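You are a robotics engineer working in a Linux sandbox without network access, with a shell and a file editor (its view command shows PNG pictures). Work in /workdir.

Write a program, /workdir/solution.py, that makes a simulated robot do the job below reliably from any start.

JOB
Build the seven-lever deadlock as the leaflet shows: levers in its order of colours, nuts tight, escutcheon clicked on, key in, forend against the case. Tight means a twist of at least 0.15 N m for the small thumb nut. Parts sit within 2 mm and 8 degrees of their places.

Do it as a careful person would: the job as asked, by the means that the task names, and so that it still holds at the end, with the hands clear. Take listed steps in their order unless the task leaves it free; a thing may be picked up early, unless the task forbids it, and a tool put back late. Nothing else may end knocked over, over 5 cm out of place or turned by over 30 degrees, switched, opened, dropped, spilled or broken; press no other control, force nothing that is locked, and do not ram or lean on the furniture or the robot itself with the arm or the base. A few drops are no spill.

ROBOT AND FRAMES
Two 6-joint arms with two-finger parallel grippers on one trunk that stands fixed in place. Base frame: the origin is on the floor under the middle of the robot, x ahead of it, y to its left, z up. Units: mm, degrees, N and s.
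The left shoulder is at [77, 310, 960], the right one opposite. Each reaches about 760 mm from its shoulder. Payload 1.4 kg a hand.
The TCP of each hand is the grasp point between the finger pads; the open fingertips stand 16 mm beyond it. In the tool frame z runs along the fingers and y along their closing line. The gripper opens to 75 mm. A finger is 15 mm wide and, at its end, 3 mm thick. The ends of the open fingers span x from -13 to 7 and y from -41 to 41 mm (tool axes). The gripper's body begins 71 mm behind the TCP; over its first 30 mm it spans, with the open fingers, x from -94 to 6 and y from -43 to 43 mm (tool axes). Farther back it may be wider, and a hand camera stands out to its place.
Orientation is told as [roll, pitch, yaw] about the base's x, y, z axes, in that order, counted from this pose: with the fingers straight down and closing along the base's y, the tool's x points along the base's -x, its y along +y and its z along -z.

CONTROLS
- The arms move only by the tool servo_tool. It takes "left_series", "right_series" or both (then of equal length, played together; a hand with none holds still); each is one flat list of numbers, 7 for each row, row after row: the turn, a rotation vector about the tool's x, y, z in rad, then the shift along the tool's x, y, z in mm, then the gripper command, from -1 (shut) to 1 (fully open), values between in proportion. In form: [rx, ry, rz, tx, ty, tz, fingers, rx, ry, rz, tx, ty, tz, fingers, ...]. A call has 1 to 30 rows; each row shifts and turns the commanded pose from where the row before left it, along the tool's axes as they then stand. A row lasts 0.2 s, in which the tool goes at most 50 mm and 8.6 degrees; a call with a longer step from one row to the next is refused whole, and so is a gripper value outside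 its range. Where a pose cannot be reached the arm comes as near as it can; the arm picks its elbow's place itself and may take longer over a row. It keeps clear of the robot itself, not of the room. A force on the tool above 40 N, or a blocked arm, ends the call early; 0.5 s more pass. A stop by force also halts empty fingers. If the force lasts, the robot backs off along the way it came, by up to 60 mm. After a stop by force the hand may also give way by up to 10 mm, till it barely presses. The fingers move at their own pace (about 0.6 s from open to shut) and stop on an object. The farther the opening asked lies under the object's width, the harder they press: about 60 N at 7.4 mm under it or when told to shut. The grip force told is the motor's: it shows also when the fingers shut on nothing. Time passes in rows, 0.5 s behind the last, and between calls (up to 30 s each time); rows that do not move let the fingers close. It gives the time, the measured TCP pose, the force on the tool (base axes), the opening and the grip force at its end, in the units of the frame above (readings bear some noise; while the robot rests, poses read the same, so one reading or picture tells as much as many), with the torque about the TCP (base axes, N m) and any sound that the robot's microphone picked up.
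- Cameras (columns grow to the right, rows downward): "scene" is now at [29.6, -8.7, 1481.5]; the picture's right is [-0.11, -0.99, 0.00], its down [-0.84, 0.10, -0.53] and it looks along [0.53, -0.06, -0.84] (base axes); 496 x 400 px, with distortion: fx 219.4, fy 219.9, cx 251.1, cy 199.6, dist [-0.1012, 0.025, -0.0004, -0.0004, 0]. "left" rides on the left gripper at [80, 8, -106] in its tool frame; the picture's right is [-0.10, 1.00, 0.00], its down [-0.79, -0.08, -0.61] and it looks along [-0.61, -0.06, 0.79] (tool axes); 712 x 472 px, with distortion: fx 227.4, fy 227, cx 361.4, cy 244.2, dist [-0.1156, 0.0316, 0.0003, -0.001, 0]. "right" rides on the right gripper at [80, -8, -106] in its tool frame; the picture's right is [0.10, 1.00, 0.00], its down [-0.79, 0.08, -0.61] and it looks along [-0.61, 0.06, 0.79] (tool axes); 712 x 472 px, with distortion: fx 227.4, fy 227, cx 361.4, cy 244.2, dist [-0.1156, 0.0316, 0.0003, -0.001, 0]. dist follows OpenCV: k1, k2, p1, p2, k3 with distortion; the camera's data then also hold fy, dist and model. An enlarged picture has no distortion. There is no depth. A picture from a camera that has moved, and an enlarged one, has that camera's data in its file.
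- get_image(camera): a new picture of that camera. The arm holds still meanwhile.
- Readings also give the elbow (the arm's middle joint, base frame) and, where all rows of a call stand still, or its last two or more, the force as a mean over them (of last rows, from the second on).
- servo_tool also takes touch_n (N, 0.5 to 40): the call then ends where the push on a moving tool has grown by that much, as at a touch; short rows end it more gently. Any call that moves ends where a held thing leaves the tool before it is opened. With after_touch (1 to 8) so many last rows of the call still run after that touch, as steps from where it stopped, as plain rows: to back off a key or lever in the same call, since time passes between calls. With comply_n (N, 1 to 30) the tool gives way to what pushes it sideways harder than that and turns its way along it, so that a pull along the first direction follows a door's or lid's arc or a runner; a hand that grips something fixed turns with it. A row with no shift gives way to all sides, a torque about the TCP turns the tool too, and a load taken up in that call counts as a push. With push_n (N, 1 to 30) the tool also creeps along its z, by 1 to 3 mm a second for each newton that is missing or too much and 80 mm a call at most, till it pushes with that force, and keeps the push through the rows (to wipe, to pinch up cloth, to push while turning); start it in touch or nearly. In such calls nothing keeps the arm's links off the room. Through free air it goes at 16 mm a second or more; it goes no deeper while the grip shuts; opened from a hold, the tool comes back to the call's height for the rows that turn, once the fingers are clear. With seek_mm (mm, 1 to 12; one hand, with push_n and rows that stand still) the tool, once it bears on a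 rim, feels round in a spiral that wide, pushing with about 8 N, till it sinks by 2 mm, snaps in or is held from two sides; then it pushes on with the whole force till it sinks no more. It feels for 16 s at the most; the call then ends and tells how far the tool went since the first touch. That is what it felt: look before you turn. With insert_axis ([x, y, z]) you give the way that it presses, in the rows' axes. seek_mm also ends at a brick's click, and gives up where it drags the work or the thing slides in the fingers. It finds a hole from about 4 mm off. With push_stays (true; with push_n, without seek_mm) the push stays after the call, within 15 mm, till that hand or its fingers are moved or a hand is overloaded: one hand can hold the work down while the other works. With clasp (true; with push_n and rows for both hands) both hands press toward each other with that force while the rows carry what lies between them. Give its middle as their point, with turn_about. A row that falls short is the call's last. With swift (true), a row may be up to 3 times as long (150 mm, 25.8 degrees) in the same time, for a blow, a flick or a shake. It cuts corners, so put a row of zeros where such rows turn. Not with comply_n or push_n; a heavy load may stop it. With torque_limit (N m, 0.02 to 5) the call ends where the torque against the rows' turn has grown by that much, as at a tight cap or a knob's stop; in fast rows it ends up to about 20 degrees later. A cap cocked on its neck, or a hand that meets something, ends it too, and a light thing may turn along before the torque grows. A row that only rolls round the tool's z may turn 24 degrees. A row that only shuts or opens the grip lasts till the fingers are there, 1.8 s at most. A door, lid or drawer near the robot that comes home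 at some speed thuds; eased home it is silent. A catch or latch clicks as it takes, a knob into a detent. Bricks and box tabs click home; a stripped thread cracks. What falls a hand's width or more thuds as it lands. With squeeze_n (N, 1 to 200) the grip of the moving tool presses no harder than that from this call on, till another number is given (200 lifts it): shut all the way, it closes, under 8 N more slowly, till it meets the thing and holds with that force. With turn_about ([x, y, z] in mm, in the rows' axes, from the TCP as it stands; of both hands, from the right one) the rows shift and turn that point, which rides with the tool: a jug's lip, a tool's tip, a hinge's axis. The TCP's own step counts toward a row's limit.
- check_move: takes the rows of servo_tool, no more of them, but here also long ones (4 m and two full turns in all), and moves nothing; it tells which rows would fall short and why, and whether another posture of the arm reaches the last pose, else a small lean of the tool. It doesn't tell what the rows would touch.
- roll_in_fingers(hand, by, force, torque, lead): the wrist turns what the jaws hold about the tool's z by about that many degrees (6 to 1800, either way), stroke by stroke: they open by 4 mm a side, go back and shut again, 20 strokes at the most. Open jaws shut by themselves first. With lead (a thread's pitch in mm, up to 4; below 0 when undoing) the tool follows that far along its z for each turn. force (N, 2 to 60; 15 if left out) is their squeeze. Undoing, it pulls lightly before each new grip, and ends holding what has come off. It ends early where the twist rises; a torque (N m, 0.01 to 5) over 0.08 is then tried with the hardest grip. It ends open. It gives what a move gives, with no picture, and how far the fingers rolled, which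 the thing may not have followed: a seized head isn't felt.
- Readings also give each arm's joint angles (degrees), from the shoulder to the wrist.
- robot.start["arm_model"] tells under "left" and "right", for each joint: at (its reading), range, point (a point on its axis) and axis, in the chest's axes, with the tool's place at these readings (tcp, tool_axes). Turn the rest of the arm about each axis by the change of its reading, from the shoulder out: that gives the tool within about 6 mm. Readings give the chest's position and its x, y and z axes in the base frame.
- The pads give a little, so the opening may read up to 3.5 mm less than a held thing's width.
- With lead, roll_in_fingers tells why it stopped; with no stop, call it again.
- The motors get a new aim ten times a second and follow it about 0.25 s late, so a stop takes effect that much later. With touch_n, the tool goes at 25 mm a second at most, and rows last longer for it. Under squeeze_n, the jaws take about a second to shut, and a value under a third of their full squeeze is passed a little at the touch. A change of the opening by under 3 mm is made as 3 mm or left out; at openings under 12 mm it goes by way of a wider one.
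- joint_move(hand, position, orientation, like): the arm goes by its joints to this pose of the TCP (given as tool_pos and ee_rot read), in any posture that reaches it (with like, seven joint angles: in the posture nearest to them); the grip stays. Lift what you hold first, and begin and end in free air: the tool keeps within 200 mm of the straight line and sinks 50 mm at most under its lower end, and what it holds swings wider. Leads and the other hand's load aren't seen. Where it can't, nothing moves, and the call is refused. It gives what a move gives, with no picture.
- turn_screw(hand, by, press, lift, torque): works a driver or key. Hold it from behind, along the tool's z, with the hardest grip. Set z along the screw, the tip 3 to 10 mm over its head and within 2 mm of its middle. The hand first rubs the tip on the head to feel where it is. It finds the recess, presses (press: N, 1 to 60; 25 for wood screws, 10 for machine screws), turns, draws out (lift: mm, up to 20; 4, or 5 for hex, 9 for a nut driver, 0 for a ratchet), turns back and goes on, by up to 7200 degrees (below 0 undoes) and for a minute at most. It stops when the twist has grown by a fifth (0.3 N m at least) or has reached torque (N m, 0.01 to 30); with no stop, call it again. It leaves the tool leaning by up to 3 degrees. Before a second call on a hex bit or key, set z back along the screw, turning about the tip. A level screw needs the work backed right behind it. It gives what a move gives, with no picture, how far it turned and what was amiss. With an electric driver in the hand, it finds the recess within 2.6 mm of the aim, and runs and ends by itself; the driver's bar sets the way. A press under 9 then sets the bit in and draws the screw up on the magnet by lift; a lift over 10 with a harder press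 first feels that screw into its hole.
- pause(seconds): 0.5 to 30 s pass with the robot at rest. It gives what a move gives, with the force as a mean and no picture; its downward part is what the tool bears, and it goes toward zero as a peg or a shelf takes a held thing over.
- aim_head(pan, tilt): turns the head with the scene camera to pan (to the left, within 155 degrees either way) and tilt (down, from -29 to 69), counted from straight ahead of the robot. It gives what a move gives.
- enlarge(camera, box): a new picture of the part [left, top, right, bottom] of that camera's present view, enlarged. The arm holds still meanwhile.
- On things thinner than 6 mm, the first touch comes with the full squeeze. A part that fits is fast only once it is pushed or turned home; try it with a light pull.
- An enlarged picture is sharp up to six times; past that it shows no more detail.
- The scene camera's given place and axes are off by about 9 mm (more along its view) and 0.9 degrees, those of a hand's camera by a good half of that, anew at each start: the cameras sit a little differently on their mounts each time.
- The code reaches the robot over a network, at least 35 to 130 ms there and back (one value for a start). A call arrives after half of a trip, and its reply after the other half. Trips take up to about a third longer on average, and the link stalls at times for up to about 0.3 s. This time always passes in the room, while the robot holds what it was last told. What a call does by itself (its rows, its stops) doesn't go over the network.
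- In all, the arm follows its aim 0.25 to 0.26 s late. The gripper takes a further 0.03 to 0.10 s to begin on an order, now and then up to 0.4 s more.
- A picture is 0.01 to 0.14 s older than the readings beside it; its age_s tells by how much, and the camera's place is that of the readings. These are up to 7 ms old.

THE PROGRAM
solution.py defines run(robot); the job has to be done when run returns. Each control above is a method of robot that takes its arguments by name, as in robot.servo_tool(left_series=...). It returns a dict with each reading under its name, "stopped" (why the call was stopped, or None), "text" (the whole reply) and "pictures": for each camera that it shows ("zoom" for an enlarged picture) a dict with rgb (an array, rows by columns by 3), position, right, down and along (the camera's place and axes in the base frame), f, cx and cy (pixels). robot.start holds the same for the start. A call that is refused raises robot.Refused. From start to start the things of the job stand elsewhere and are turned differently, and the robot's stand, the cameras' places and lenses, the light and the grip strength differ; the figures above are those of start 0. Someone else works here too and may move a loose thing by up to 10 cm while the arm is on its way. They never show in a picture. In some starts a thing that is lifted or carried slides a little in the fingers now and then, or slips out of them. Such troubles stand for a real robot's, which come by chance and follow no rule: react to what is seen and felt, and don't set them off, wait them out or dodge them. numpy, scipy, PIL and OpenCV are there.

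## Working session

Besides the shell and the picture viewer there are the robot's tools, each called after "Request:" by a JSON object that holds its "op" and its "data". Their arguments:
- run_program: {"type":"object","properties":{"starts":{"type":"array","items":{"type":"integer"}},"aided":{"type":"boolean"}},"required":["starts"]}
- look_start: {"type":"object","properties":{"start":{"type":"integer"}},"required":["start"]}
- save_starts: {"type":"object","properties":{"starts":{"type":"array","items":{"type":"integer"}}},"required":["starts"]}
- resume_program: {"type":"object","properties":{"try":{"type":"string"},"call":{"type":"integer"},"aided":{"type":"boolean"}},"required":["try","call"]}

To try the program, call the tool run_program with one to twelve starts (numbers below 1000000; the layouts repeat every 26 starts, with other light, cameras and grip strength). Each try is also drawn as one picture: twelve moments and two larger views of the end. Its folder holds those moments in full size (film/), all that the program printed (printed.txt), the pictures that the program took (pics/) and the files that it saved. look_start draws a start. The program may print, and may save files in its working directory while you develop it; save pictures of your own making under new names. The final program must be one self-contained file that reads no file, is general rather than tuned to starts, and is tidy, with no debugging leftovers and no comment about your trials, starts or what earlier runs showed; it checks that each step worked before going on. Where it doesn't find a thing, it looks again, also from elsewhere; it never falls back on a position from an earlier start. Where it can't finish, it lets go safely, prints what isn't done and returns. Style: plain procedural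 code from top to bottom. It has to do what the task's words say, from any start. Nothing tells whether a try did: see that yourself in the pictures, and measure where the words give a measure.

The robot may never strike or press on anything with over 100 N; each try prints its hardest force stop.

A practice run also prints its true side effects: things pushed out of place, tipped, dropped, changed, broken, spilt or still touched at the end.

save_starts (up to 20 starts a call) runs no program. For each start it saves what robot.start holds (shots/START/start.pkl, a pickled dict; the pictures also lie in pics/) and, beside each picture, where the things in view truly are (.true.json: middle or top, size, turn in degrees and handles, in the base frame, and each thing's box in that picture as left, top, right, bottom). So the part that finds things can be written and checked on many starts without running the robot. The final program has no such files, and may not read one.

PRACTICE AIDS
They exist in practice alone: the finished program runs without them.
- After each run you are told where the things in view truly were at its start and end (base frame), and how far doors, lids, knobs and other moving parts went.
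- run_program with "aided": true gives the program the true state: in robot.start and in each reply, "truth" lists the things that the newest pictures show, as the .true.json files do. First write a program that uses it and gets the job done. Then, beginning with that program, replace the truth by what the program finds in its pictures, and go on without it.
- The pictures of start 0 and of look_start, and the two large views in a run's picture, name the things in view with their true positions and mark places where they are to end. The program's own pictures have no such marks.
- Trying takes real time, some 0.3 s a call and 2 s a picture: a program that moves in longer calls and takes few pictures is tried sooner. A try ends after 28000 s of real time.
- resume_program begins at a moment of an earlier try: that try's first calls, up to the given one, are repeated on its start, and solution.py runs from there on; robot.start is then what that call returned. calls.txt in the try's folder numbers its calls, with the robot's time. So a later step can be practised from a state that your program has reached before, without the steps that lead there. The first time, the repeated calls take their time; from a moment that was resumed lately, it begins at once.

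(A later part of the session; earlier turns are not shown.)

Request:
{"op": "run_program", "data": {"starts": [173,174,177,179,181,182,184,186,192,193,196,201]}}

```text
start 173: the program ran to its end; ended at 645 s after 221 calls; force stops 0; side effects: none; picture: runs/086_start173/film.png
truly, at the start (base frame, mm): deadlock slide middle [279.0, -132.0, 751.0], turned -105.0 degrees; key guide middle [599.0, -339.0, 751.0], turned -63.0 degrees; deadlock lever middle [403.0, 146.0, 759.0], turned 174.0 degrees; deadlock lever middle [520.0, 232.0, 759.0], turned 169.0 degrees; deadlock lever middle [419.0, 261.0, 759.0], turned 173.0 degrees; deadlock lever middle [505.0, 117.0, 759.0], turned 175.0 degrees; deadlock lever middle [395.0, 89.0, 759.0], turned 169.0 degrees; deadlock lever middle [411.0, 204.0, 759.0], turned 173.0 degrees; deadlock lever middle [513.0, 174.0, 759.0], turned 175.0 degrees; deadlock cover middle [457.0, -216.0, 760.0], turned -80.0 degrees; deadlock key middle [575.0, -166.0, 781.0], turned -74.0 degrees; deadlock forend middle [615.0, -417.0, 763.0], turned -53.0 degrees; small thumb nut middle [444.0, -386.0, 745.0], turned -165.0 degrees; small thumb nut middle [514.0, -425.0, 745.0], turned 90.0 degrees; keyhole escutcheon middle [559.0, -251.0, 746.0], turned -86.0 degrees; cover rest middle [457.0, -216.0, 749.0], turned -80.0 degrees
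truly, at the end (base frame, mm): deadlock slide middle [495.0, -69.0, 776.0], turned -90.0 degrees; key guide middle [470.0, -51.0, 776.0], turned -90.0 degrees; deadlock lever middle [496.0, -46.0, 770.0], turned -88.0 degrees; deadlock lever middle [520.0, 232.0, 759.0], turned 170.0 degrees; deadlock lever middle [465.0, 205.0, 751.0], turned -137.0 degrees; deadlock lever middle [505.0, 117.0, 759.0], turned 174.0 degrees; deadlock lever middle [395.0, 89.0, 759.0], turned 169.0 degrees; deadlock lever middle [495.0, -46.0, 773.0], turned -89.0 degrees; deadlock lever middle [513.0, 174.0, 759.0], turned 174.0 degrees; deadlock cover middle [457.0, -216.0, 760.0], turned -80.0 degrees; deadlock key middle [575.0, -166.0, 781.0], turned -74.0 degrees; deadlock forend middle [615.0, -417.0, 763.0], turned -53.0 degrees; small thumb nut middle [444.0, -386.0, 745.0], turned -165.0 degrees; small thumb nut middle [514.0, -425.0, 745.0], turned 90.0 degrees; keyhole escutcheon middle [559.0, -251.0, 746.0], turned -86.0 degrees; latch plate middle [385.0, -711.0, 760.0], turned 3.0 degrees
The lever slipped out of the fingers.
Stopped: no hand can take the lever to its place. Not done: lever, lever, lever, lever, lever, cover, nut, nut, escutcheon, key, forend.

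start 174: the program ran to its end; ended at 1879 s after 768 calls; force stops 0; side effects: none; picture: runs/086_start174/film.png
truly, at the start (base frame, mm): deadlock slide middle [387.0, -156.0, 751.0], turned 19.0 degrees; key guide middle [491.0, -382.0, 751.0], turned -80.0 degrees; deadlock lever middle [430.0, 162.0, 759.0], turned -177.0 degrees; deadlock lever middle [550.0, 142.0, 759.0], turned -171.0 degrees; deadlock lever middle [427.0, 278.0, 759.0], turned -178.0 degrees; deadlock lever middle [575.0, 28.0, 759.0], turned -166.0 degrees; deadlock lever middle [431.0, 104.0, 759.0], turned 178.0 degrees; deadlock lever middle [428.0, 220.0, 759.0], turned -178.0 degrees; deadlock lever middle [562.0, 85.0, 759.0], turned -166.0 degrees; deadlock cover middle [540.0, -279.0, 760.0], turned -84.0 degrees; deadlock key middle [646.0, -206.0, 781.0], turned -61.0 degrees; deadlock forend middle [668.0, -434.0, 763.0], turned -102.0 degrees; small thumb nut middle [431.0, -382.0, 745.0], turned -173.0 degrees; small thumb nut middle [531.0, -423.0, 745.0], turned -159.0 degrees; keyhole escutcheon middle [690.0, -354.0, 746.0], turned -101.0 degrees; long lever rest middle [429.0, 191.0, 749.0], turned -89.0 degrees
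truly, at the end (base frame, mm): deadlock slide middle [545.0, -119.0, 776.0], turned -90.0 degrees; key guide middle [520.0, -101.0, 776.0], turned -90.0 degrees; deadlock lever middle [545.0, -96.0, 770.0], turned -89.0 degrees; deadlock lever middle [546.0, -96.0, 783.0], turned -89.0 degrees; deadlock lever middle [546.0, -96.0, 775.0], turned -89.0 degrees; deadlock lever middle [545.0, -96.0, 786.0], turned -90.0 degrees; deadlock lever middle [546.0, -96.0, 780.0], turned -88.0 degrees; deadlock lever middle [545.0, -96.0, 773.0], turned -89.0 degrees; deadlock lever middle [544.0, -96.0, 778.0], turned -91.0 degrees; deadlock cover middle [535.0, -105.0, 790.0], turned -90.0 degrees; deadlock key middle [524.0, -100.0, 800.0], turned -90.0 degrees; deadlock forend middle [535.0, -157.0, 774.0], turned -90.0 degrees; small thumb nut middle [518.0, -66.0, 798.0], turned 169.0 degrees; small thumb nut middle [519.0, -141.0, 798.0], turned -135.0 degrees; keyhole escutcheon middle [520.0, -101.0, 794.0], turned -90.0 degrees; long lever rest middle [429.0, 191.0, 749.0], turned -89.0 degrees
The lever slipped out of the fingers.
The deadlock is built.

start 177: the program ran to its end; ended at 1944 s after 769 calls; force stops 0; side effects: none; picture: runs/086_start177/film.png
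truly, at the start (base frame, mm): deadlock slide middle [328.0, 54.0, 751.0], turned -26.0 degrees; key guide middle [521.0, -63.0, 751.0], turned 169.0 degrees; deadlock lever middle [310.0, 229.0, 759.0], turned 168.0 degrees; deadlock lever middle [533.0, 359.0, 759.0], turned 147.0 degrees; deadlock lever middle [338.0, 342.0, 759.0], turned 167.0 degrees; deadlock lever middle [476.0, 258.0, 759.0], turned 152.0 degrees; deadlock lever middle [296.0, 173.0, 759.0], turned 163.0 degrees; deadlock lever middle [324.0, 285.0, 759.0], turned 167.0 degrees; deadlock lever middle [505.0, 308.0, 759.0], turned 152.0 degrees; deadlock cover middle [441.0, -24.0, 760.0], turned -76.0 degrees; deadlock key middle [618.0, -130.0, 781.0], turned -97.0 degrees; deadlock forend middle [674.0, -233.0, 763.0], turned -72.0 degrees; small thumb nut middle [552.0, -168.0, 745.0], turned -114.0 degrees; small thumb nut middle [350.0, -168.0, 745.0], turned -82.0 degrees; keyhole escutcheon middle [478.0, -154.0, 746.0], turned 65.0 degrees; latch plate middle [385.0, -561.0, 760.0], turned 3.0 degrees
truly, at the end (base frame, mm): deadlock slide middle [495.0, 81.0, 776.0], turned -90.0 degrees; key guide middle [470.0, 99.0, 776.0], turned -90.0 degrees; deadlock lever middle [495.0, 104.0, 770.0], turned -90.0 degrees; deadlock lever middle [495.0, 104.0, 783.0], turned -90.0 degrees; deadlock lever middle [495.0, 104.0, 775.0], turned -90.0 degrees; deadlock lever middle [495.0, 104.0, 778.0], turned -90.0 degrees; deadlock lever middle [495.0, 104.0, 780.0], turned -90.0 degrees; deadlock lever middle [496.0, 104.0, 773.0], turned -89.0 degrees; deadlock lever middle [494.0, 104.0, 786.0], turned -92.0 degrees; deadlock cover middle [485.0, 95.0, 790.0], turned -90.0 degrees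; deadlock key middle [474.0, 99.0, 800.0], turned -90.0 degrees; deadlock forend middle [485.0, 43.0, 774.0], turned -90.0 degrees; small thumb nut middle [468.0, 134.0, 798.0], turned -93.0 degrees; small thumb nut middle [469.0, 59.0, 798.0], turned -158.0 degrees; keyhole escutcheon middle [470.0, 99.0, 794.0], turned -89.0 degrees; latch plate middle [385.0, -561.0, 760.0], turned 3.0 degrees
The deadlock is built.

start 179: the program ran to its end; ended at 1838 s after 717 calls; force stops 0; side effects: none; picture: runs/086_start179/film.png
truly, at the start (base frame, mm): deadlock slide middle [403.0, -124.0, 751.0], turned -10.0 degrees; key guide middle [575.0, -306.0, 751.0], turned 136.0 degrees; deadlock lever middle [416.0, 118.0, 759.0], turned -178.0 degrees; deadlock lever middle [541.0, 208.0, 759.0], turned 159.0 degrees; deadlock lever middle [417.0, 234.0, 759.0], turned -179.0 degrees; deadlock lever middle [505.0, 98.0, 759.0], turned 164.0 degrees; deadlock lever middle [416.0, 60.0, 759.0], turned 177.0 degrees; deadlock lever middle [416.0, 176.0, 759.0], turned -179.0 degrees; deadlock lever middle [523.0, 153.0, 759.0], turned 164.0 degrees; deadlock cover middle [541.0, -216.0, 760.0], turned -106.0 degrees; deadlock key middle [634.0, -238.0, 781.0], turned -79.0 degrees; deadlock forend middle [651.0, -409.0, 763.0], turned -91.0 degrees; small thumb nut middle [348.0, -289.0, 745.0], turned 162.0 degrees; small thumb nut middle [376.0, -333.0, 745.0], turned -12.0 degrees; keyhole escutcheon middle [444.0, -233.0, 746.0], turned -6.0 degrees; latch plate middle [385.0, -711.0, 760.0], turned 3.0 degrees
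truly, at the end (base frame, mm): deadlock slide middle [495.0, -69.0, 776.0], turned -90.0 degrees; key guide middle [470.0, -51.0, 776.0], turned -90.0 degrees; deadlock lever middle [495.0, -46.0, 770.0], turned -91.0 degrees; deadlock lever middle [495.0, -46.0, 783.0], turned -90.0 degrees; deadlock lever middle [496.0, -46.0, 775.0], turned -88.0 degrees; deadlock lever middle [496.0, -46.0, 778.0], turned -88.0 degrees; deadlock lever middle [495.0, -46.0, 780.0], turned -90.0 degrees; deadlock lever middle [496.0, -46.0, 773.0], turned -88.0 degrees; deadlock lever middle [495.0, -46.0, 786.0], turned -90.0 degrees; deadlock cover middle [485.0, -55.0, 790.0], turned -90.0 degrees; deadlock key middle [473.0, -52.0, 800.0], turned -90.0 degrees; deadlock forend middle [485.0, -107.0, 775.0], turned -90.0 degrees; small thumb nut middle [469.0, -91.0, 798.0], turned 65.0 degrees; small thumb nut middle [468.0, -16.0, 798.0], turned -31.0 degrees; keyhole escutcheon middle [470.0, -51.0, 794.0], turned -91.0 degrees; latch plate middle [385.0, -711.0, 760.0], turned 3.0 degrees
The deadlock is built.

start 181: the program ran to its end; ended at 2101 s after 827 calls; force stops 0; side effects: none; picture: runs/086_start181/film.png
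truly, at the start (base frame, mm): deadlock slide middle [269.0, -129.0, 751.0], turned 145.0 degrees; key guide middle [206.0, -359.0, 751.0], turned 95.0 degrees; deadlock lever middle [257.0, 306.0, 759.0], turned -178.0 degrees; deadlock lever middle [479.0, 345.0, 759.0], turned 159.0 degrees; deadlock lever middle [256.0, 422.0, 759.0], turned -179.0 degrees; deadlock lever middle [443.0, 235.0, 759.0], turned 164.0 degrees; deadlock lever middle [257.0, 248.0, 759.0], turned 177.0 degrees; deadlock lever middle [257.0, 364.0, 759.0], turned -179.0 degrees; deadlock lever middle [461.0, 290.0, 759.0], turned 164.0 degrees; deadlock cover middle [398.0, -73.0, 760.0], turned -113.0 degrees; deadlock key middle [473.0, -209.0, 781.0], turned -114.0 degrees; deadlock forend middle [465.0, -314.0, 763.0], turned -71.0 degrees; small thumb nut middle [359.0, -203.0, 745.0], turned 63.0 degrees; small thumb nut middle [417.0, -394.0, 745.0], turned -62.0 degrees; keyhole escutcheon middle [270.0, -226.0, 746.0], turned 71.0 degrees; cover rest middle [398.0, -73.0, 749.0], turned -113.0 degrees
truly, at the end (base frame, mm): deadlock slide middle [395.0, 32.0, 776.0], turned -90.0 degrees; key guide middle [370.0, 49.0, 776.0], turned -90.0 degrees; deadlock lever middle [394.0, 54.0, 770.0], turned -90.0 degrees; deadlock lever middle [394.0, 54.0, 783.0], turned -91.0 degrees; deadlock lever middle [394.0, 54.0, 775.0], turned -90.0 degrees; deadlock lever middle [394.0, 54.0, 786.0], turned -91.0 degrees; deadlock lever middle [394.0, 54.0, 780.0], turned -91.0 degrees; deadlock lever middle [394.0, 54.0, 773.0], turned -90.0 degrees; deadlock lever middle [395.0, 54.0, 778.0], turned -91.0 degrees; deadlock cover middle [385.0, 45.0, 790.0], turned -90.0 degrees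; deadlock key middle [374.0, 49.0, 800.0], turned -89.0 degrees; deadlock forend middle [384.0, -7.0, 774.0], turned -90.0 degrees; small thumb nut middle [369.0, 9.0, 798.0], turned -51.0 degrees; small thumb nut middle [368.0, 84.0, 798.0], turned -133.0 degrees; keyhole escutcheon middle [370.0, 49.0, 794.0], turned -90.0 degrees; long lever rest middle [257.0, 335.0, 749.0], turned -90.0 degrees
The cover slipped out of the fingers.
The deadlock is built.

start 182: the program ran to its end; ended at 1822 s after 772 calls; force stops 0; side effects: none; picture: runs/086_start182/film.png
truly, at the start (base frame, mm): deadlock slide middle [428.0, -296.0, 751.0], turned 108.0 degrees; key guide middle [450.0, -3.0, 751.0], turned -79.0 degrees; deadlock lever middle [428.0, 257.0, 759.0], turned -160.0 degrees; deadlock lever middle [596.0, 258.0, 759.0], turned 164.0 degrees; deadlock lever middle [391.0, 367.0, 759.0], turned -161.0 degrees; deadlock lever middle [571.0, 145.0, 759.0], turned 169.0 degrees; deadlock lever middle [446.0, 202.0, 759.0], turned -165.0 degrees; deadlock lever middle [409.0, 312.0, 759.0], turned -161.0 degrees; deadlock lever middle [583.0, 202.0, 759.0], turned 169.0 degrees; deadlock cover middle [416.0, -130.0, 760.0], turned -98.0 degrees; deadlock key middle [674.0, -136.0, 781.0], turned -68.0 degrees; deadlock forend middle [721.0, -309.0, 763.0], turned -73.0 degrees; small thumb nut middle [556.0, -249.0, 745.0], turned 98.0 degrees; small thumb nut middle [597.0, -337.0, 745.0], turned 122.0 degrees; keyhole escutcheon middle [504.0, -191.0, 746.0], turned 160.0 degrees; long lever rest middle [418.0, 284.0, 749.0], turned -72.0 degrees
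truly, at the end (base frame, mm): deadlock slide middle [545.0, -19.0, 776.0], turned -90.0 degrees; key guide middle [520.0, -1.0, 776.0], turned -90.0 degrees; deadlock lever middle [545.0, 4.0, 770.0], turned -90.0 degrees; deadlock lever middle [545.0, 4.0, 783.0], turned -90.0 degrees; deadlock lever middle [546.0, 4.0, 775.0], turned -88.0 degrees; deadlock lever middle [544.0, 4.0, 778.0], turned -91.0 degrees; deadlock lever middle [545.0, 4.0, 780.0], turned -90.0 degrees; deadlock lever middle [546.0, 4.0, 773.0], turned -88.0 degrees; deadlock lever middle [545.0, 4.0, 786.0], turned -90.0 degrees; deadlock cover middle [535.0, -5.0, 790.0], turned -90.0 degrees; deadlock key middle [524.0, 0.0, 800.0], turned -90.0 degrees; deadlock forend middle [535.0, -57.0, 774.0], turned -90.0 degrees; small thumb nut middle [518.0, 34.0, 798.0], turned 125.0 degrees; small thumb nut middle [519.0, -41.0, 798.0], turned 131.0 degrees; keyhole escutcheon middle [520.0, -1.0, 794.0], turned -91.0 degrees; long lever rest middle [418.0, 284.0, 749.0], turned -72.0 degrees
The lever slipped out of the fingers.
The deadlock is built.

start 184: the program ran to its end; ended at 1721 s after 695 calls; force stops 0; side effects: none; picture: runs/086_start184/film.png
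truly, at the start (base frame, mm): deadlock slide middle [236.0, 73.0, 751.0], turned 13.0 degrees; key guide middle [347.0, -235.0, 751.0], turned 137.0 degrees; deadlock lever middle [267.0, 305.0, 759.0], turned -153.0 degrees; deadlock lever middle [421.0, 308.0, 759.0], turned 174.0 degrees; deadlock lever middle [217.0, 410.0, 759.0], turned -153.0 degrees; deadlock lever middle [415.0, 192.0, 759.0], turned 179.0 degrees; deadlock lever middle [292.0, 253.0, 759.0], turned -158.0 degrees; deadlock lever middle [242.0, 357.0, 759.0], turned -154.0 degrees; deadlock lever middle [418.0, 250.0, 759.0], turned 179.0 degrees; deadlock cover middle [373.0, -76.0, 760.0], turned -117.0 degrees; deadlock key middle [521.0, -131.0, 781.0], turned -72.0 degrees; deadlock forend middle [527.0, -318.0, 763.0], turned -80.0 degrees; small thumb nut middle [197.0, -199.0, 745.0], turned 19.0 degrees; small thumb nut middle [438.0, -309.0, 745.0], turned 43.0 degrees; keyhole escutcheon middle [281.0, -250.0, 746.0], turned 85.0 degrees; long lever rest middle [255.0, 331.0, 749.0], turned -65.0 degrees
truly, at the end (base frame, mm): deadlock slide middle [395.0, 31.0, 776.0], turned -90.0 degrees; key guide middle [370.0, 49.0, 776.0], turned -90.0 degrees; deadlock lever middle [394.0, 54.0, 770.0], turned -93.0 degrees; deadlock lever middle [395.0, 54.0, 783.0], turned -91.0 degrees; deadlock lever middle [396.0, 54.0, 775.0], turned -88.0 degrees; deadlock lever middle [394.0, 54.0, 778.0], turned -92.0 degrees; deadlock lever middle [396.0, 54.0, 780.0], turned -89.0 degrees; deadlock lever middle [394.0, 54.0, 773.0], turned -93.0 degrees; deadlock lever middle [395.0, 54.0, 786.0], turned -91.0 degrees; deadlock cover middle [385.0, 45.0, 790.0], turned -90.0 degrees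; deadlock key middle [374.0, 49.0, 800.0], turned -90.0 degrees; deadlock forend middle [385.0, -7.0, 774.0], turned -90.0 degrees; small thumb nut middle [369.0, 9.0, 798.0], turned -68.0 degrees; small thumb nut middle [368.0, 84.0, 798.0], turned -7.0 degrees; keyhole escutcheon middle [370.0, 49.0, 794.0], turned -90.0 degrees; long lever rest middle [256.0, 330.0, 749.0], turned -65.0 degrees
The deadlock is built.

start 186: the program ran to its end; ended at 1691 s after 651 calls; force stops 0; side effects: none; picture: runs/086_start186/film.png
truly, at the start (base frame, mm): deadlock slide middle [294.0, 26.0, 751.0], turned 102.0 degrees; key guide middle [452.0, -313.0, 751.0], turned 174.0 degrees; deadlock lever middle [365.0, 241.0, 759.0], turned 179.0 degrees; deadlock lever middle [513.0, 305.0, 759.0], turned -177.0 degrees; deadlock lever middle [371.0, 357.0, 759.0], turned 178.0 degrees; deadlock lever middle [526.0, 190.0, 759.0], turned -172.0 degrees; deadlock lever middle [362.0, 183.0, 759.0], turned 174.0 degrees; deadlock lever middle [368.0, 299.0, 759.0], turned 178.0 degrees; deadlock lever middle [520.0, 247.0, 759.0], turned -172.0 degrees; deadlock cover middle [344.0, -174.0, 760.0], turned -121.0 degrees; deadlock key middle [538.0, -81.0, 781.0], turned -104.0 degrees; deadlock forend middle [547.0, -292.0, 763.0], turned -98.0 degrees; small thumb nut middle [262.0, -148.0, 745.0], turned -124.0 degrees; small thumb nut middle [476.0, -383.0, 745.0], turned -64.0 degrees; keyhole escutcheon middle [373.0, -308.0, 746.0], turned -67.0 degrees; long lever rest middle [367.0, 270.0, 749.0], turned -93.0 degrees
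truly, at the end (base frame, mm): deadlock slide middle [445.0, -19.0, 776.0], turned -90.0 degrees; key guide middle [420.0, -1.0, 776.0], turned -90.0 degrees; deadlock lever middle [445.0, 4.0, 770.0], turned -90.0 degrees; deadlock lever middle [445.0, 4.0, 783.0], turned -91.0 degrees; deadlock lever middle [445.0, 4.0, 775.0], turned -90.0 degrees; deadlock lever middle [445.0, 4.0, 778.0], turned -90.0 degrees; deadlock lever middle [445.0, 4.0, 780.0], turned -90.0 degrees; deadlock lever middle [445.0, 4.0, 773.0], turned -90.0 degrees; deadlock lever middle [445.0, 4.0, 786.0], turned -90.0 degrees; deadlock cover middle [435.0, -5.0, 790.0], turned -90.0 degrees; deadlock key middle [424.0, -1.0, 800.0], turned -90.0 degrees; deadlock forend middle [435.0, -57.0, 774.0], turned -90.0 degrees; small thumb nut middle [419.0, -41.0, 798.0], turned 122.0 degrees; small thumb nut middle [418.0, 34.0, 798.0], turned 81.0 degrees; keyhole escutcheon middle [420.0, -1.0, 794.0], turned -91.0 degrees; long lever rest middle [367.0, 270.0, 749.0], turned -93.0 degrees
The deadlock is built.

start 192: the program ran to its end; ended at 1653 s after 705 calls; force stops 0; side effects: none; picture: runs/086_start192/film.png
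truly, at the start (base frame, mm): deadlock slide middle [630.0, -89.0, 751.0], turned -11.0 degrees; key guide middle [343.0, -339.0, 751.0], turned -175.0 degrees; deadlock lever middle [372.0, 134.0, 759.0], turned 170.0 degrees; deadlock lever middle [569.0, 229.0, 759.0], turned -152.0 degrees; deadlock lever middle [396.0, 247.0, 759.0], turned 169.0 degrees; deadlock lever middle [629.0, 130.0, 759.0], turned -147.0 degrees; deadlock lever middle [361.0, 77.0, 759.0], turned 165.0 degrees; deadlock lever middle [384.0, 190.0, 759.0], turned 169.0 degrees; deadlock lever middle [599.0, 179.0, 759.0], turned -147.0 degrees; deadlock cover middle [413.0, -200.0, 760.0], turned -89.0 degrees; deadlock key middle [638.0, -208.0, 781.0], turned -95.0 degrees; deadlock forend middle [637.0, -283.0, 763.0], turned -90.0 degrees; small thumb nut middle [542.0, -186.0, 745.0], turned -176.0 degrees; small thumb nut middle [439.0, -474.0, 745.0], turned 37.0 degrees; keyhole escutcheon middle [528.0, -267.0, 746.0], turned -78.0 degrees; cover rest middle [413.0, -200.0, 749.0], turned -89.0 degrees
truly, at the end (base frame, mm): deadlock slide middle [545.0, -18.0, 776.0], turned -90.0 degrees; key guide middle [520.0, -1.0, 776.0], turned -90.0 degrees; deadlock lever middle [545.0, 4.0, 770.0], turned -89.0 degrees; deadlock lever middle [545.0, 4.0, 783.0], turned -92.0 degrees; deadlock lever middle [546.0, 4.0, 775.0], turned -88.0 degrees; deadlock lever middle [545.0, 4.0, 778.0], turned -90.0 degrees; deadlock lever middle [545.0, 4.0, 780.0], turned -90.0 degrees; deadlock lever middle [546.0, 4.0, 773.0], turned -88.0 degrees; deadlock lever middle [545.0, 4.0, 786.0], turned -91.0 degrees; deadlock cover middle [535.0, -5.0, 790.0], turned -90.0 degrees;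 deadlock key middle [523.0, 0.0, 800.0], turned -89.0 degrees; deadlock forend middle [534.0, -57.0, 774.0], turned -90.0 degrees; small thumb nut middle [519.0, -41.0, 798.0], turned 150.0 degrees; small thumb nut middle [518.0, 34.0, 798.0], turned 59.0 degrees; keyhole escutcheon middle [520.0, -1.0, 794.0], turned -90.0 degrees; latch plate middle [435.0, -661.0, 760.0], turned 3.0 degrees
The deadlock is built.

start 193: the program ran to its end; ended at 1976 s after 792 calls; force stops 0; side effects: none; picture: runs/086_start193/film.png
truly, at the start (base frame, mm): deadlock slide middle [267.0, -150.0, 751.0], turned -170.0 degrees; key guide middle [239.0, -441.0, 751.0], turned -116.0 degrees; deadlock lever middle [196.0, 157.0, 759.0], turned 176.0 degrees; deadlock lever middle [400.0, 192.0, 759.0], turned -157.0 degrees; deadlock lever middle [208.0, 272.0, 759.0], turned 175.0 degrees; deadlock lever middle [451.0, 87.0, 759.0], turned -152.0 degrees; deadlock lever middle [190.0, 99.0, 759.0], turned 171.0 degrees; deadlock lever middle [202.0, 214.0, 759.0], turned 175.0 degrees; deadlock lever middle [426.0, 139.0, 759.0], turned -152.0 degrees; deadlock cover middle [362.0, -249.0, 760.0], turned -102.0 degrees; deadlock key middle [470.0, -228.0, 781.0], turned -80.0 degrees; deadlock forend middle [459.0, -403.0, 763.0], turned -104.0 degrees; small thumb nut middle [286.0, -374.0, 745.0], turned 47.0 degrees; small thumb nut middle [235.0, -362.0, 745.0], turned -161.0 degrees; keyhole escutcheon middle [484.0, -296.0, 746.0], turned 171.0 degrees; cover rest middle [362.0, -249.0, 749.0], turned -102.0 degrees
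truly, at the end (base frame, mm): deadlock slide middle [395.0, -68.0, 776.0], turned -90.0 degrees; key guide middle [370.0, -51.0, 776.0], turned -90.0 degrees; deadlock lever middle [395.0, -46.0, 770.0], turned -90.0 degrees; deadlock lever middle [395.0, -46.0, 783.0], turned -90.0 degrees; deadlock lever middle [395.0, -46.0, 775.0], turned -90.0 degrees; deadlock lever middle [395.0, -46.0, 778.0], turned -90.0 degrees; deadlock lever middle [395.0, -46.0, 780.0], turned -90.0 degrees; deadlock lever middle [395.0, -46.0, 773.0], turned -90.0 degrees; deadlock lever middle [395.0, -46.0, 786.0], turned -90.0 degrees; deadlock cover middle [385.0, -55.0, 790.0], turned -90.0 degrees; deadlock key middle [374.0, -51.0, 800.0], turned -90.0 degrees; deadlock forend middle [385.0, -107.0, 774.0], turned -90.0 degrees; small thumb nut middle [368.0, -16.0, 798.0], turned -53.0 degrees; small thumb nut middle [369.0, -91.0, 798.0], turned -170.0 degrees; keyhole escutcheon middle [370.0, -51.0, 794.0], turned -90.0 degrees; long lever rest middle [199.0, 184.0, 749.0], turned -96.0 degrees
The lever slipped out of the fingers.
The deadlock is built.

start 196: the program ran to its end; ended at 2533 s after 711 calls; force stops 0; side effects: none; picture: runs/086_start196/film.png
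truly, at the start (base frame, mm): deadlock slide middle [416.0, -117.0, 751.0], turned -82.0 degrees; key guide middle [338.0, -15.0, 751.0], turned -57.0 degrees; deadlock lever middle [407.0, 122.0, 759.0], turned -174.0 degrees; deadlock lever middle [504.0, 236.0, 759.0], turned 178.0 degrees; deadlock lever middle [399.0, 238.0, 759.0], turned -175.0 degrees; deadlock lever middle [505.0, 120.0, 759.0], turned -177.0 degrees; deadlock lever middle [411.0, 65.0, 759.0], turned -179.0 degrees; deadlock lever middle [403.0, 180.0, 759.0], turned -175.0 degrees; deadlock lever middle [504.0, 178.0, 759.0], turned -177.0 degrees; deadlock cover middle [475.0, -240.0, 760.0], turned -90.0 degrees; deadlock key middle [554.0, -247.0, 781.0], turned -94.0 degrees; deadlock forend middle [574.0, -421.0, 763.0], turned -88.0 degrees; small thumb nut middle [346.0, -300.0, 745.0], turned -103.0 degrees; small thumb nut middle [493.0, -456.0, 745.0], turned -90.0 degrees; keyhole escutcheon middle [634.0, -287.0, 746.0], turned 159.0 degrees; cover rest middle [475.0, -240.0, 749.0], turned -90.0 degrees
truly, at the end (base frame, mm): deadlock slide middle [495.0, -69.0, 776.0], turned -90.0 degrees; key guide middle [470.0, -51.0, 776.0], turned -91.0 degrees; deadlock lever middle [495.0, -46.0, 770.0], turned -90.0 degrees; deadlock lever middle [496.0, -46.0, 775.0], turned -88.0 degrees; deadlock lever middle [496.0, -46.0, 778.0], turned -88.0 degrees; deadlock lever middle [496.0, -46.0, 780.0], turned -88.0 degrees; deadlock lever middle [495.0, -46.0, 773.0], turned -90.0 degrees; deadlock lever middle [495.0, -46.0, 786.0], turned -90.0 degrees; deadlock cover middle [516.0, -156.0, 766.0], turned -114.0 degrees; deadlock key middle [554.0, -247.0, 781.0], turned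 -94.0 degrees; deadlock forend middle [574.0, -421.0, 763.0], turned -88.0 degrees; small thumb nut middle [346.0, -300.0, 745.0], turned -103.0 degrees; small thumb nut middle [493.0, -456.0, 745.0], turned -90.0 degrees; keyhole escutcheon middle [634.0, -287.0, 746.0], turned 159.0 degrees; long lever rest middle [394.0, 150.0, 749.0], turned -89.0 degrees; latch plate middle [385.0, -711.0, 760.0], turned 3.0 degrees
The cover slipped out of the fingers.
The cover slipped out of the fingers.
Stopped: the cover is nowhere to be seen. Not done: cover, nut, nut, escutcheon, key, forend.

start 201: the program ran to its end; ended at 1651 s after 724 calls; force stops 0; side effects: none; picture: runs/086_start201/film.png
truly, at the start (base frame, mm): deadlock slide middle [651.0, -93.0, 751.0], turned -178.0 degrees; key guide middle [405.0, -66.0, 751.0], turned -180.0 degrees; deadlock lever middle [417.0, 167.0, 759.0], turned -157.0 degrees; deadlock lever middle [560.0, 249.0, 759.0], turned -161.0 degrees; deadlock lever middle [375.0, 275.0, 759.0], turned -158.0 degrees; deadlock lever middle [604.0, 141.0, 759.0], turned -156.0 degrees; deadlock lever middle [438.0, 113.0, 759.0], turned -162.0 degrees; deadlock lever middle [396.0, 221.0, 759.0], turned -158.0 degrees; deadlock lever middle [582.0, 195.0, 759.0], turned -156.0 degrees; deadlock cover middle [507.0, -119.0, 760.0], turned -88.0 degrees; deadlock key middle [660.0, -185.0, 781.0], turned -68.0 degrees; deadlock forend middle [723.0, -335.0, 763.0], turned -64.0 degrees; small thumb nut middle [423.0, -221.0, 745.0], turned -51.0 degrees; small thumb nut middle [472.0, -238.0, 745.0], turned -44.0 degrees; keyhole escutcheon middle [584.0, -239.0, 746.0], turned 116.0 degrees; latch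 plate middle [435.0, -661.0, 760.0], turned 3.0 degrees
truly, at the end (base frame, mm): deadlock slide middle [545.0, -18.0, 776.0], turned -90.0 degrees; key guide middle [520.0, -1.0, 776.0], turned -90.0 degrees; deadlock lever middle [545.0, 4.0, 770.0], turned -89.0 degrees; deadlock lever middle [545.0, 4.0, 783.0], turned -90.0 degrees; deadlock lever middle [546.0, 4.0, 775.0], turned -88.0 degrees; deadlock lever middle [546.0, 4.0, 778.0], turned -89.0 degrees; deadlock lever middle [545.0, 4.0, 780.0], turned -90.0 degrees; deadlock lever middle [546.0, 4.0, 773.0], turned -89.0 degrees; deadlock lever middle [545.0, 4.0, 786.0], turned -89.0 degrees; deadlock cover middle [535.0, -5.0, 790.0], turned -90.0 degrees; deadlock key middle [524.0, 0.0, 800.0], turned -90.0 degrees; deadlock forend middle [535.0, -57.0, 774.0], turned -90.0 degrees; small thumb nut middle [519.0, -41.0, 798.0], turned -98.0 degrees; small thumb nut middle [518.0, 34.0, 798.0], turned -22.0 degrees; keyhole escutcheon middle [520.0, -1.0, 794.0], turned -90.0 degrees; latch plate middle [435.0, -661.0, 760.0], turned 3.0 degrees
The deadlock is built.
```

```bash
cd /workdir; cat > /tmp/w/mos.py <<'EOF'
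import cv2,numpy as np,glob,sys,json
run,a,b,cols,w,out=sys.argv[1],int(sys.argv[2]),int(sys.argv[3]),int(sys.argv[4]),int(sys.argv[5]),sys.argv[6]
fs=sorted(glob.glob(f'/workdir/runs/{run}/pics/*_zoom.png'),key=lambda f:int(f.split('/')[-1].split('_')[0]))[a:b or None]
ims=[]
for f in fs:
    im=cv2.resize((255*(cv2.imread(f)/255.)**.7).astype(np.uint8),(w,int(w*.66)),interpolation=cv2.INTER_AREA); cv2.putText(im,f.split('/')[-1][:3],(4,16),0,.5,(0,255,255),1); ims.append(im)
ims+=[0*ims[0]]*(-len(ims)%cols)
cv2.imwrite(out,np.vstack([np.hstack(ims[i:i+cols]) for i in range(0,len(ims),cols)]))
EOF
python3 /tmp/w/mos.py 086_start173 -24 0 6 300 pics/m.png; python3 /tmp/w/mos.py 086_start196 -140 -60 10 190 pics/m2.png; ls runs/086_start196/pics/*zoom.png | wc -l; tail -42 runs/086_start173/calls.txt | awk '{printf "%s:%s:%s ", $1,$2,substr($4,1,3)}'
```

```text
330
180:461.1:ser 181:461.2:enl 182:462.4:ser 183:464.0:ser 184:468.0:ser 185:472.1:ser 186:476.1:ser 187:479.3:ser 188:480.3:ser 189:482.7:ser 190:489.6:ser 191:493.0:ser 192:493.1:enl 193:499.2:ser 194:499.3:enl 195:534.8:ser 196:536.0:ser 197:536.1:enl 198:537.2:ser 199:539.0:ser 200:543.0:ser 201:546.0:ser 202:547.1:ser 203:549.5:ser 204:556.4:ser 205:558.8:ser 206:558.9:enl 207:565.0:ser 208:565.1:enl 209:597.9:ser 210:598.0:enl 211:598.3:enl 212:599.6:ser 213:601.2:ser 214:604.4:ser 215:605.4:ser 216:607.8:ser 217:611.0:ser 218:611.1:enl 219:619.6:ser 220:619.7:enl 221:645.1:ser 
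```

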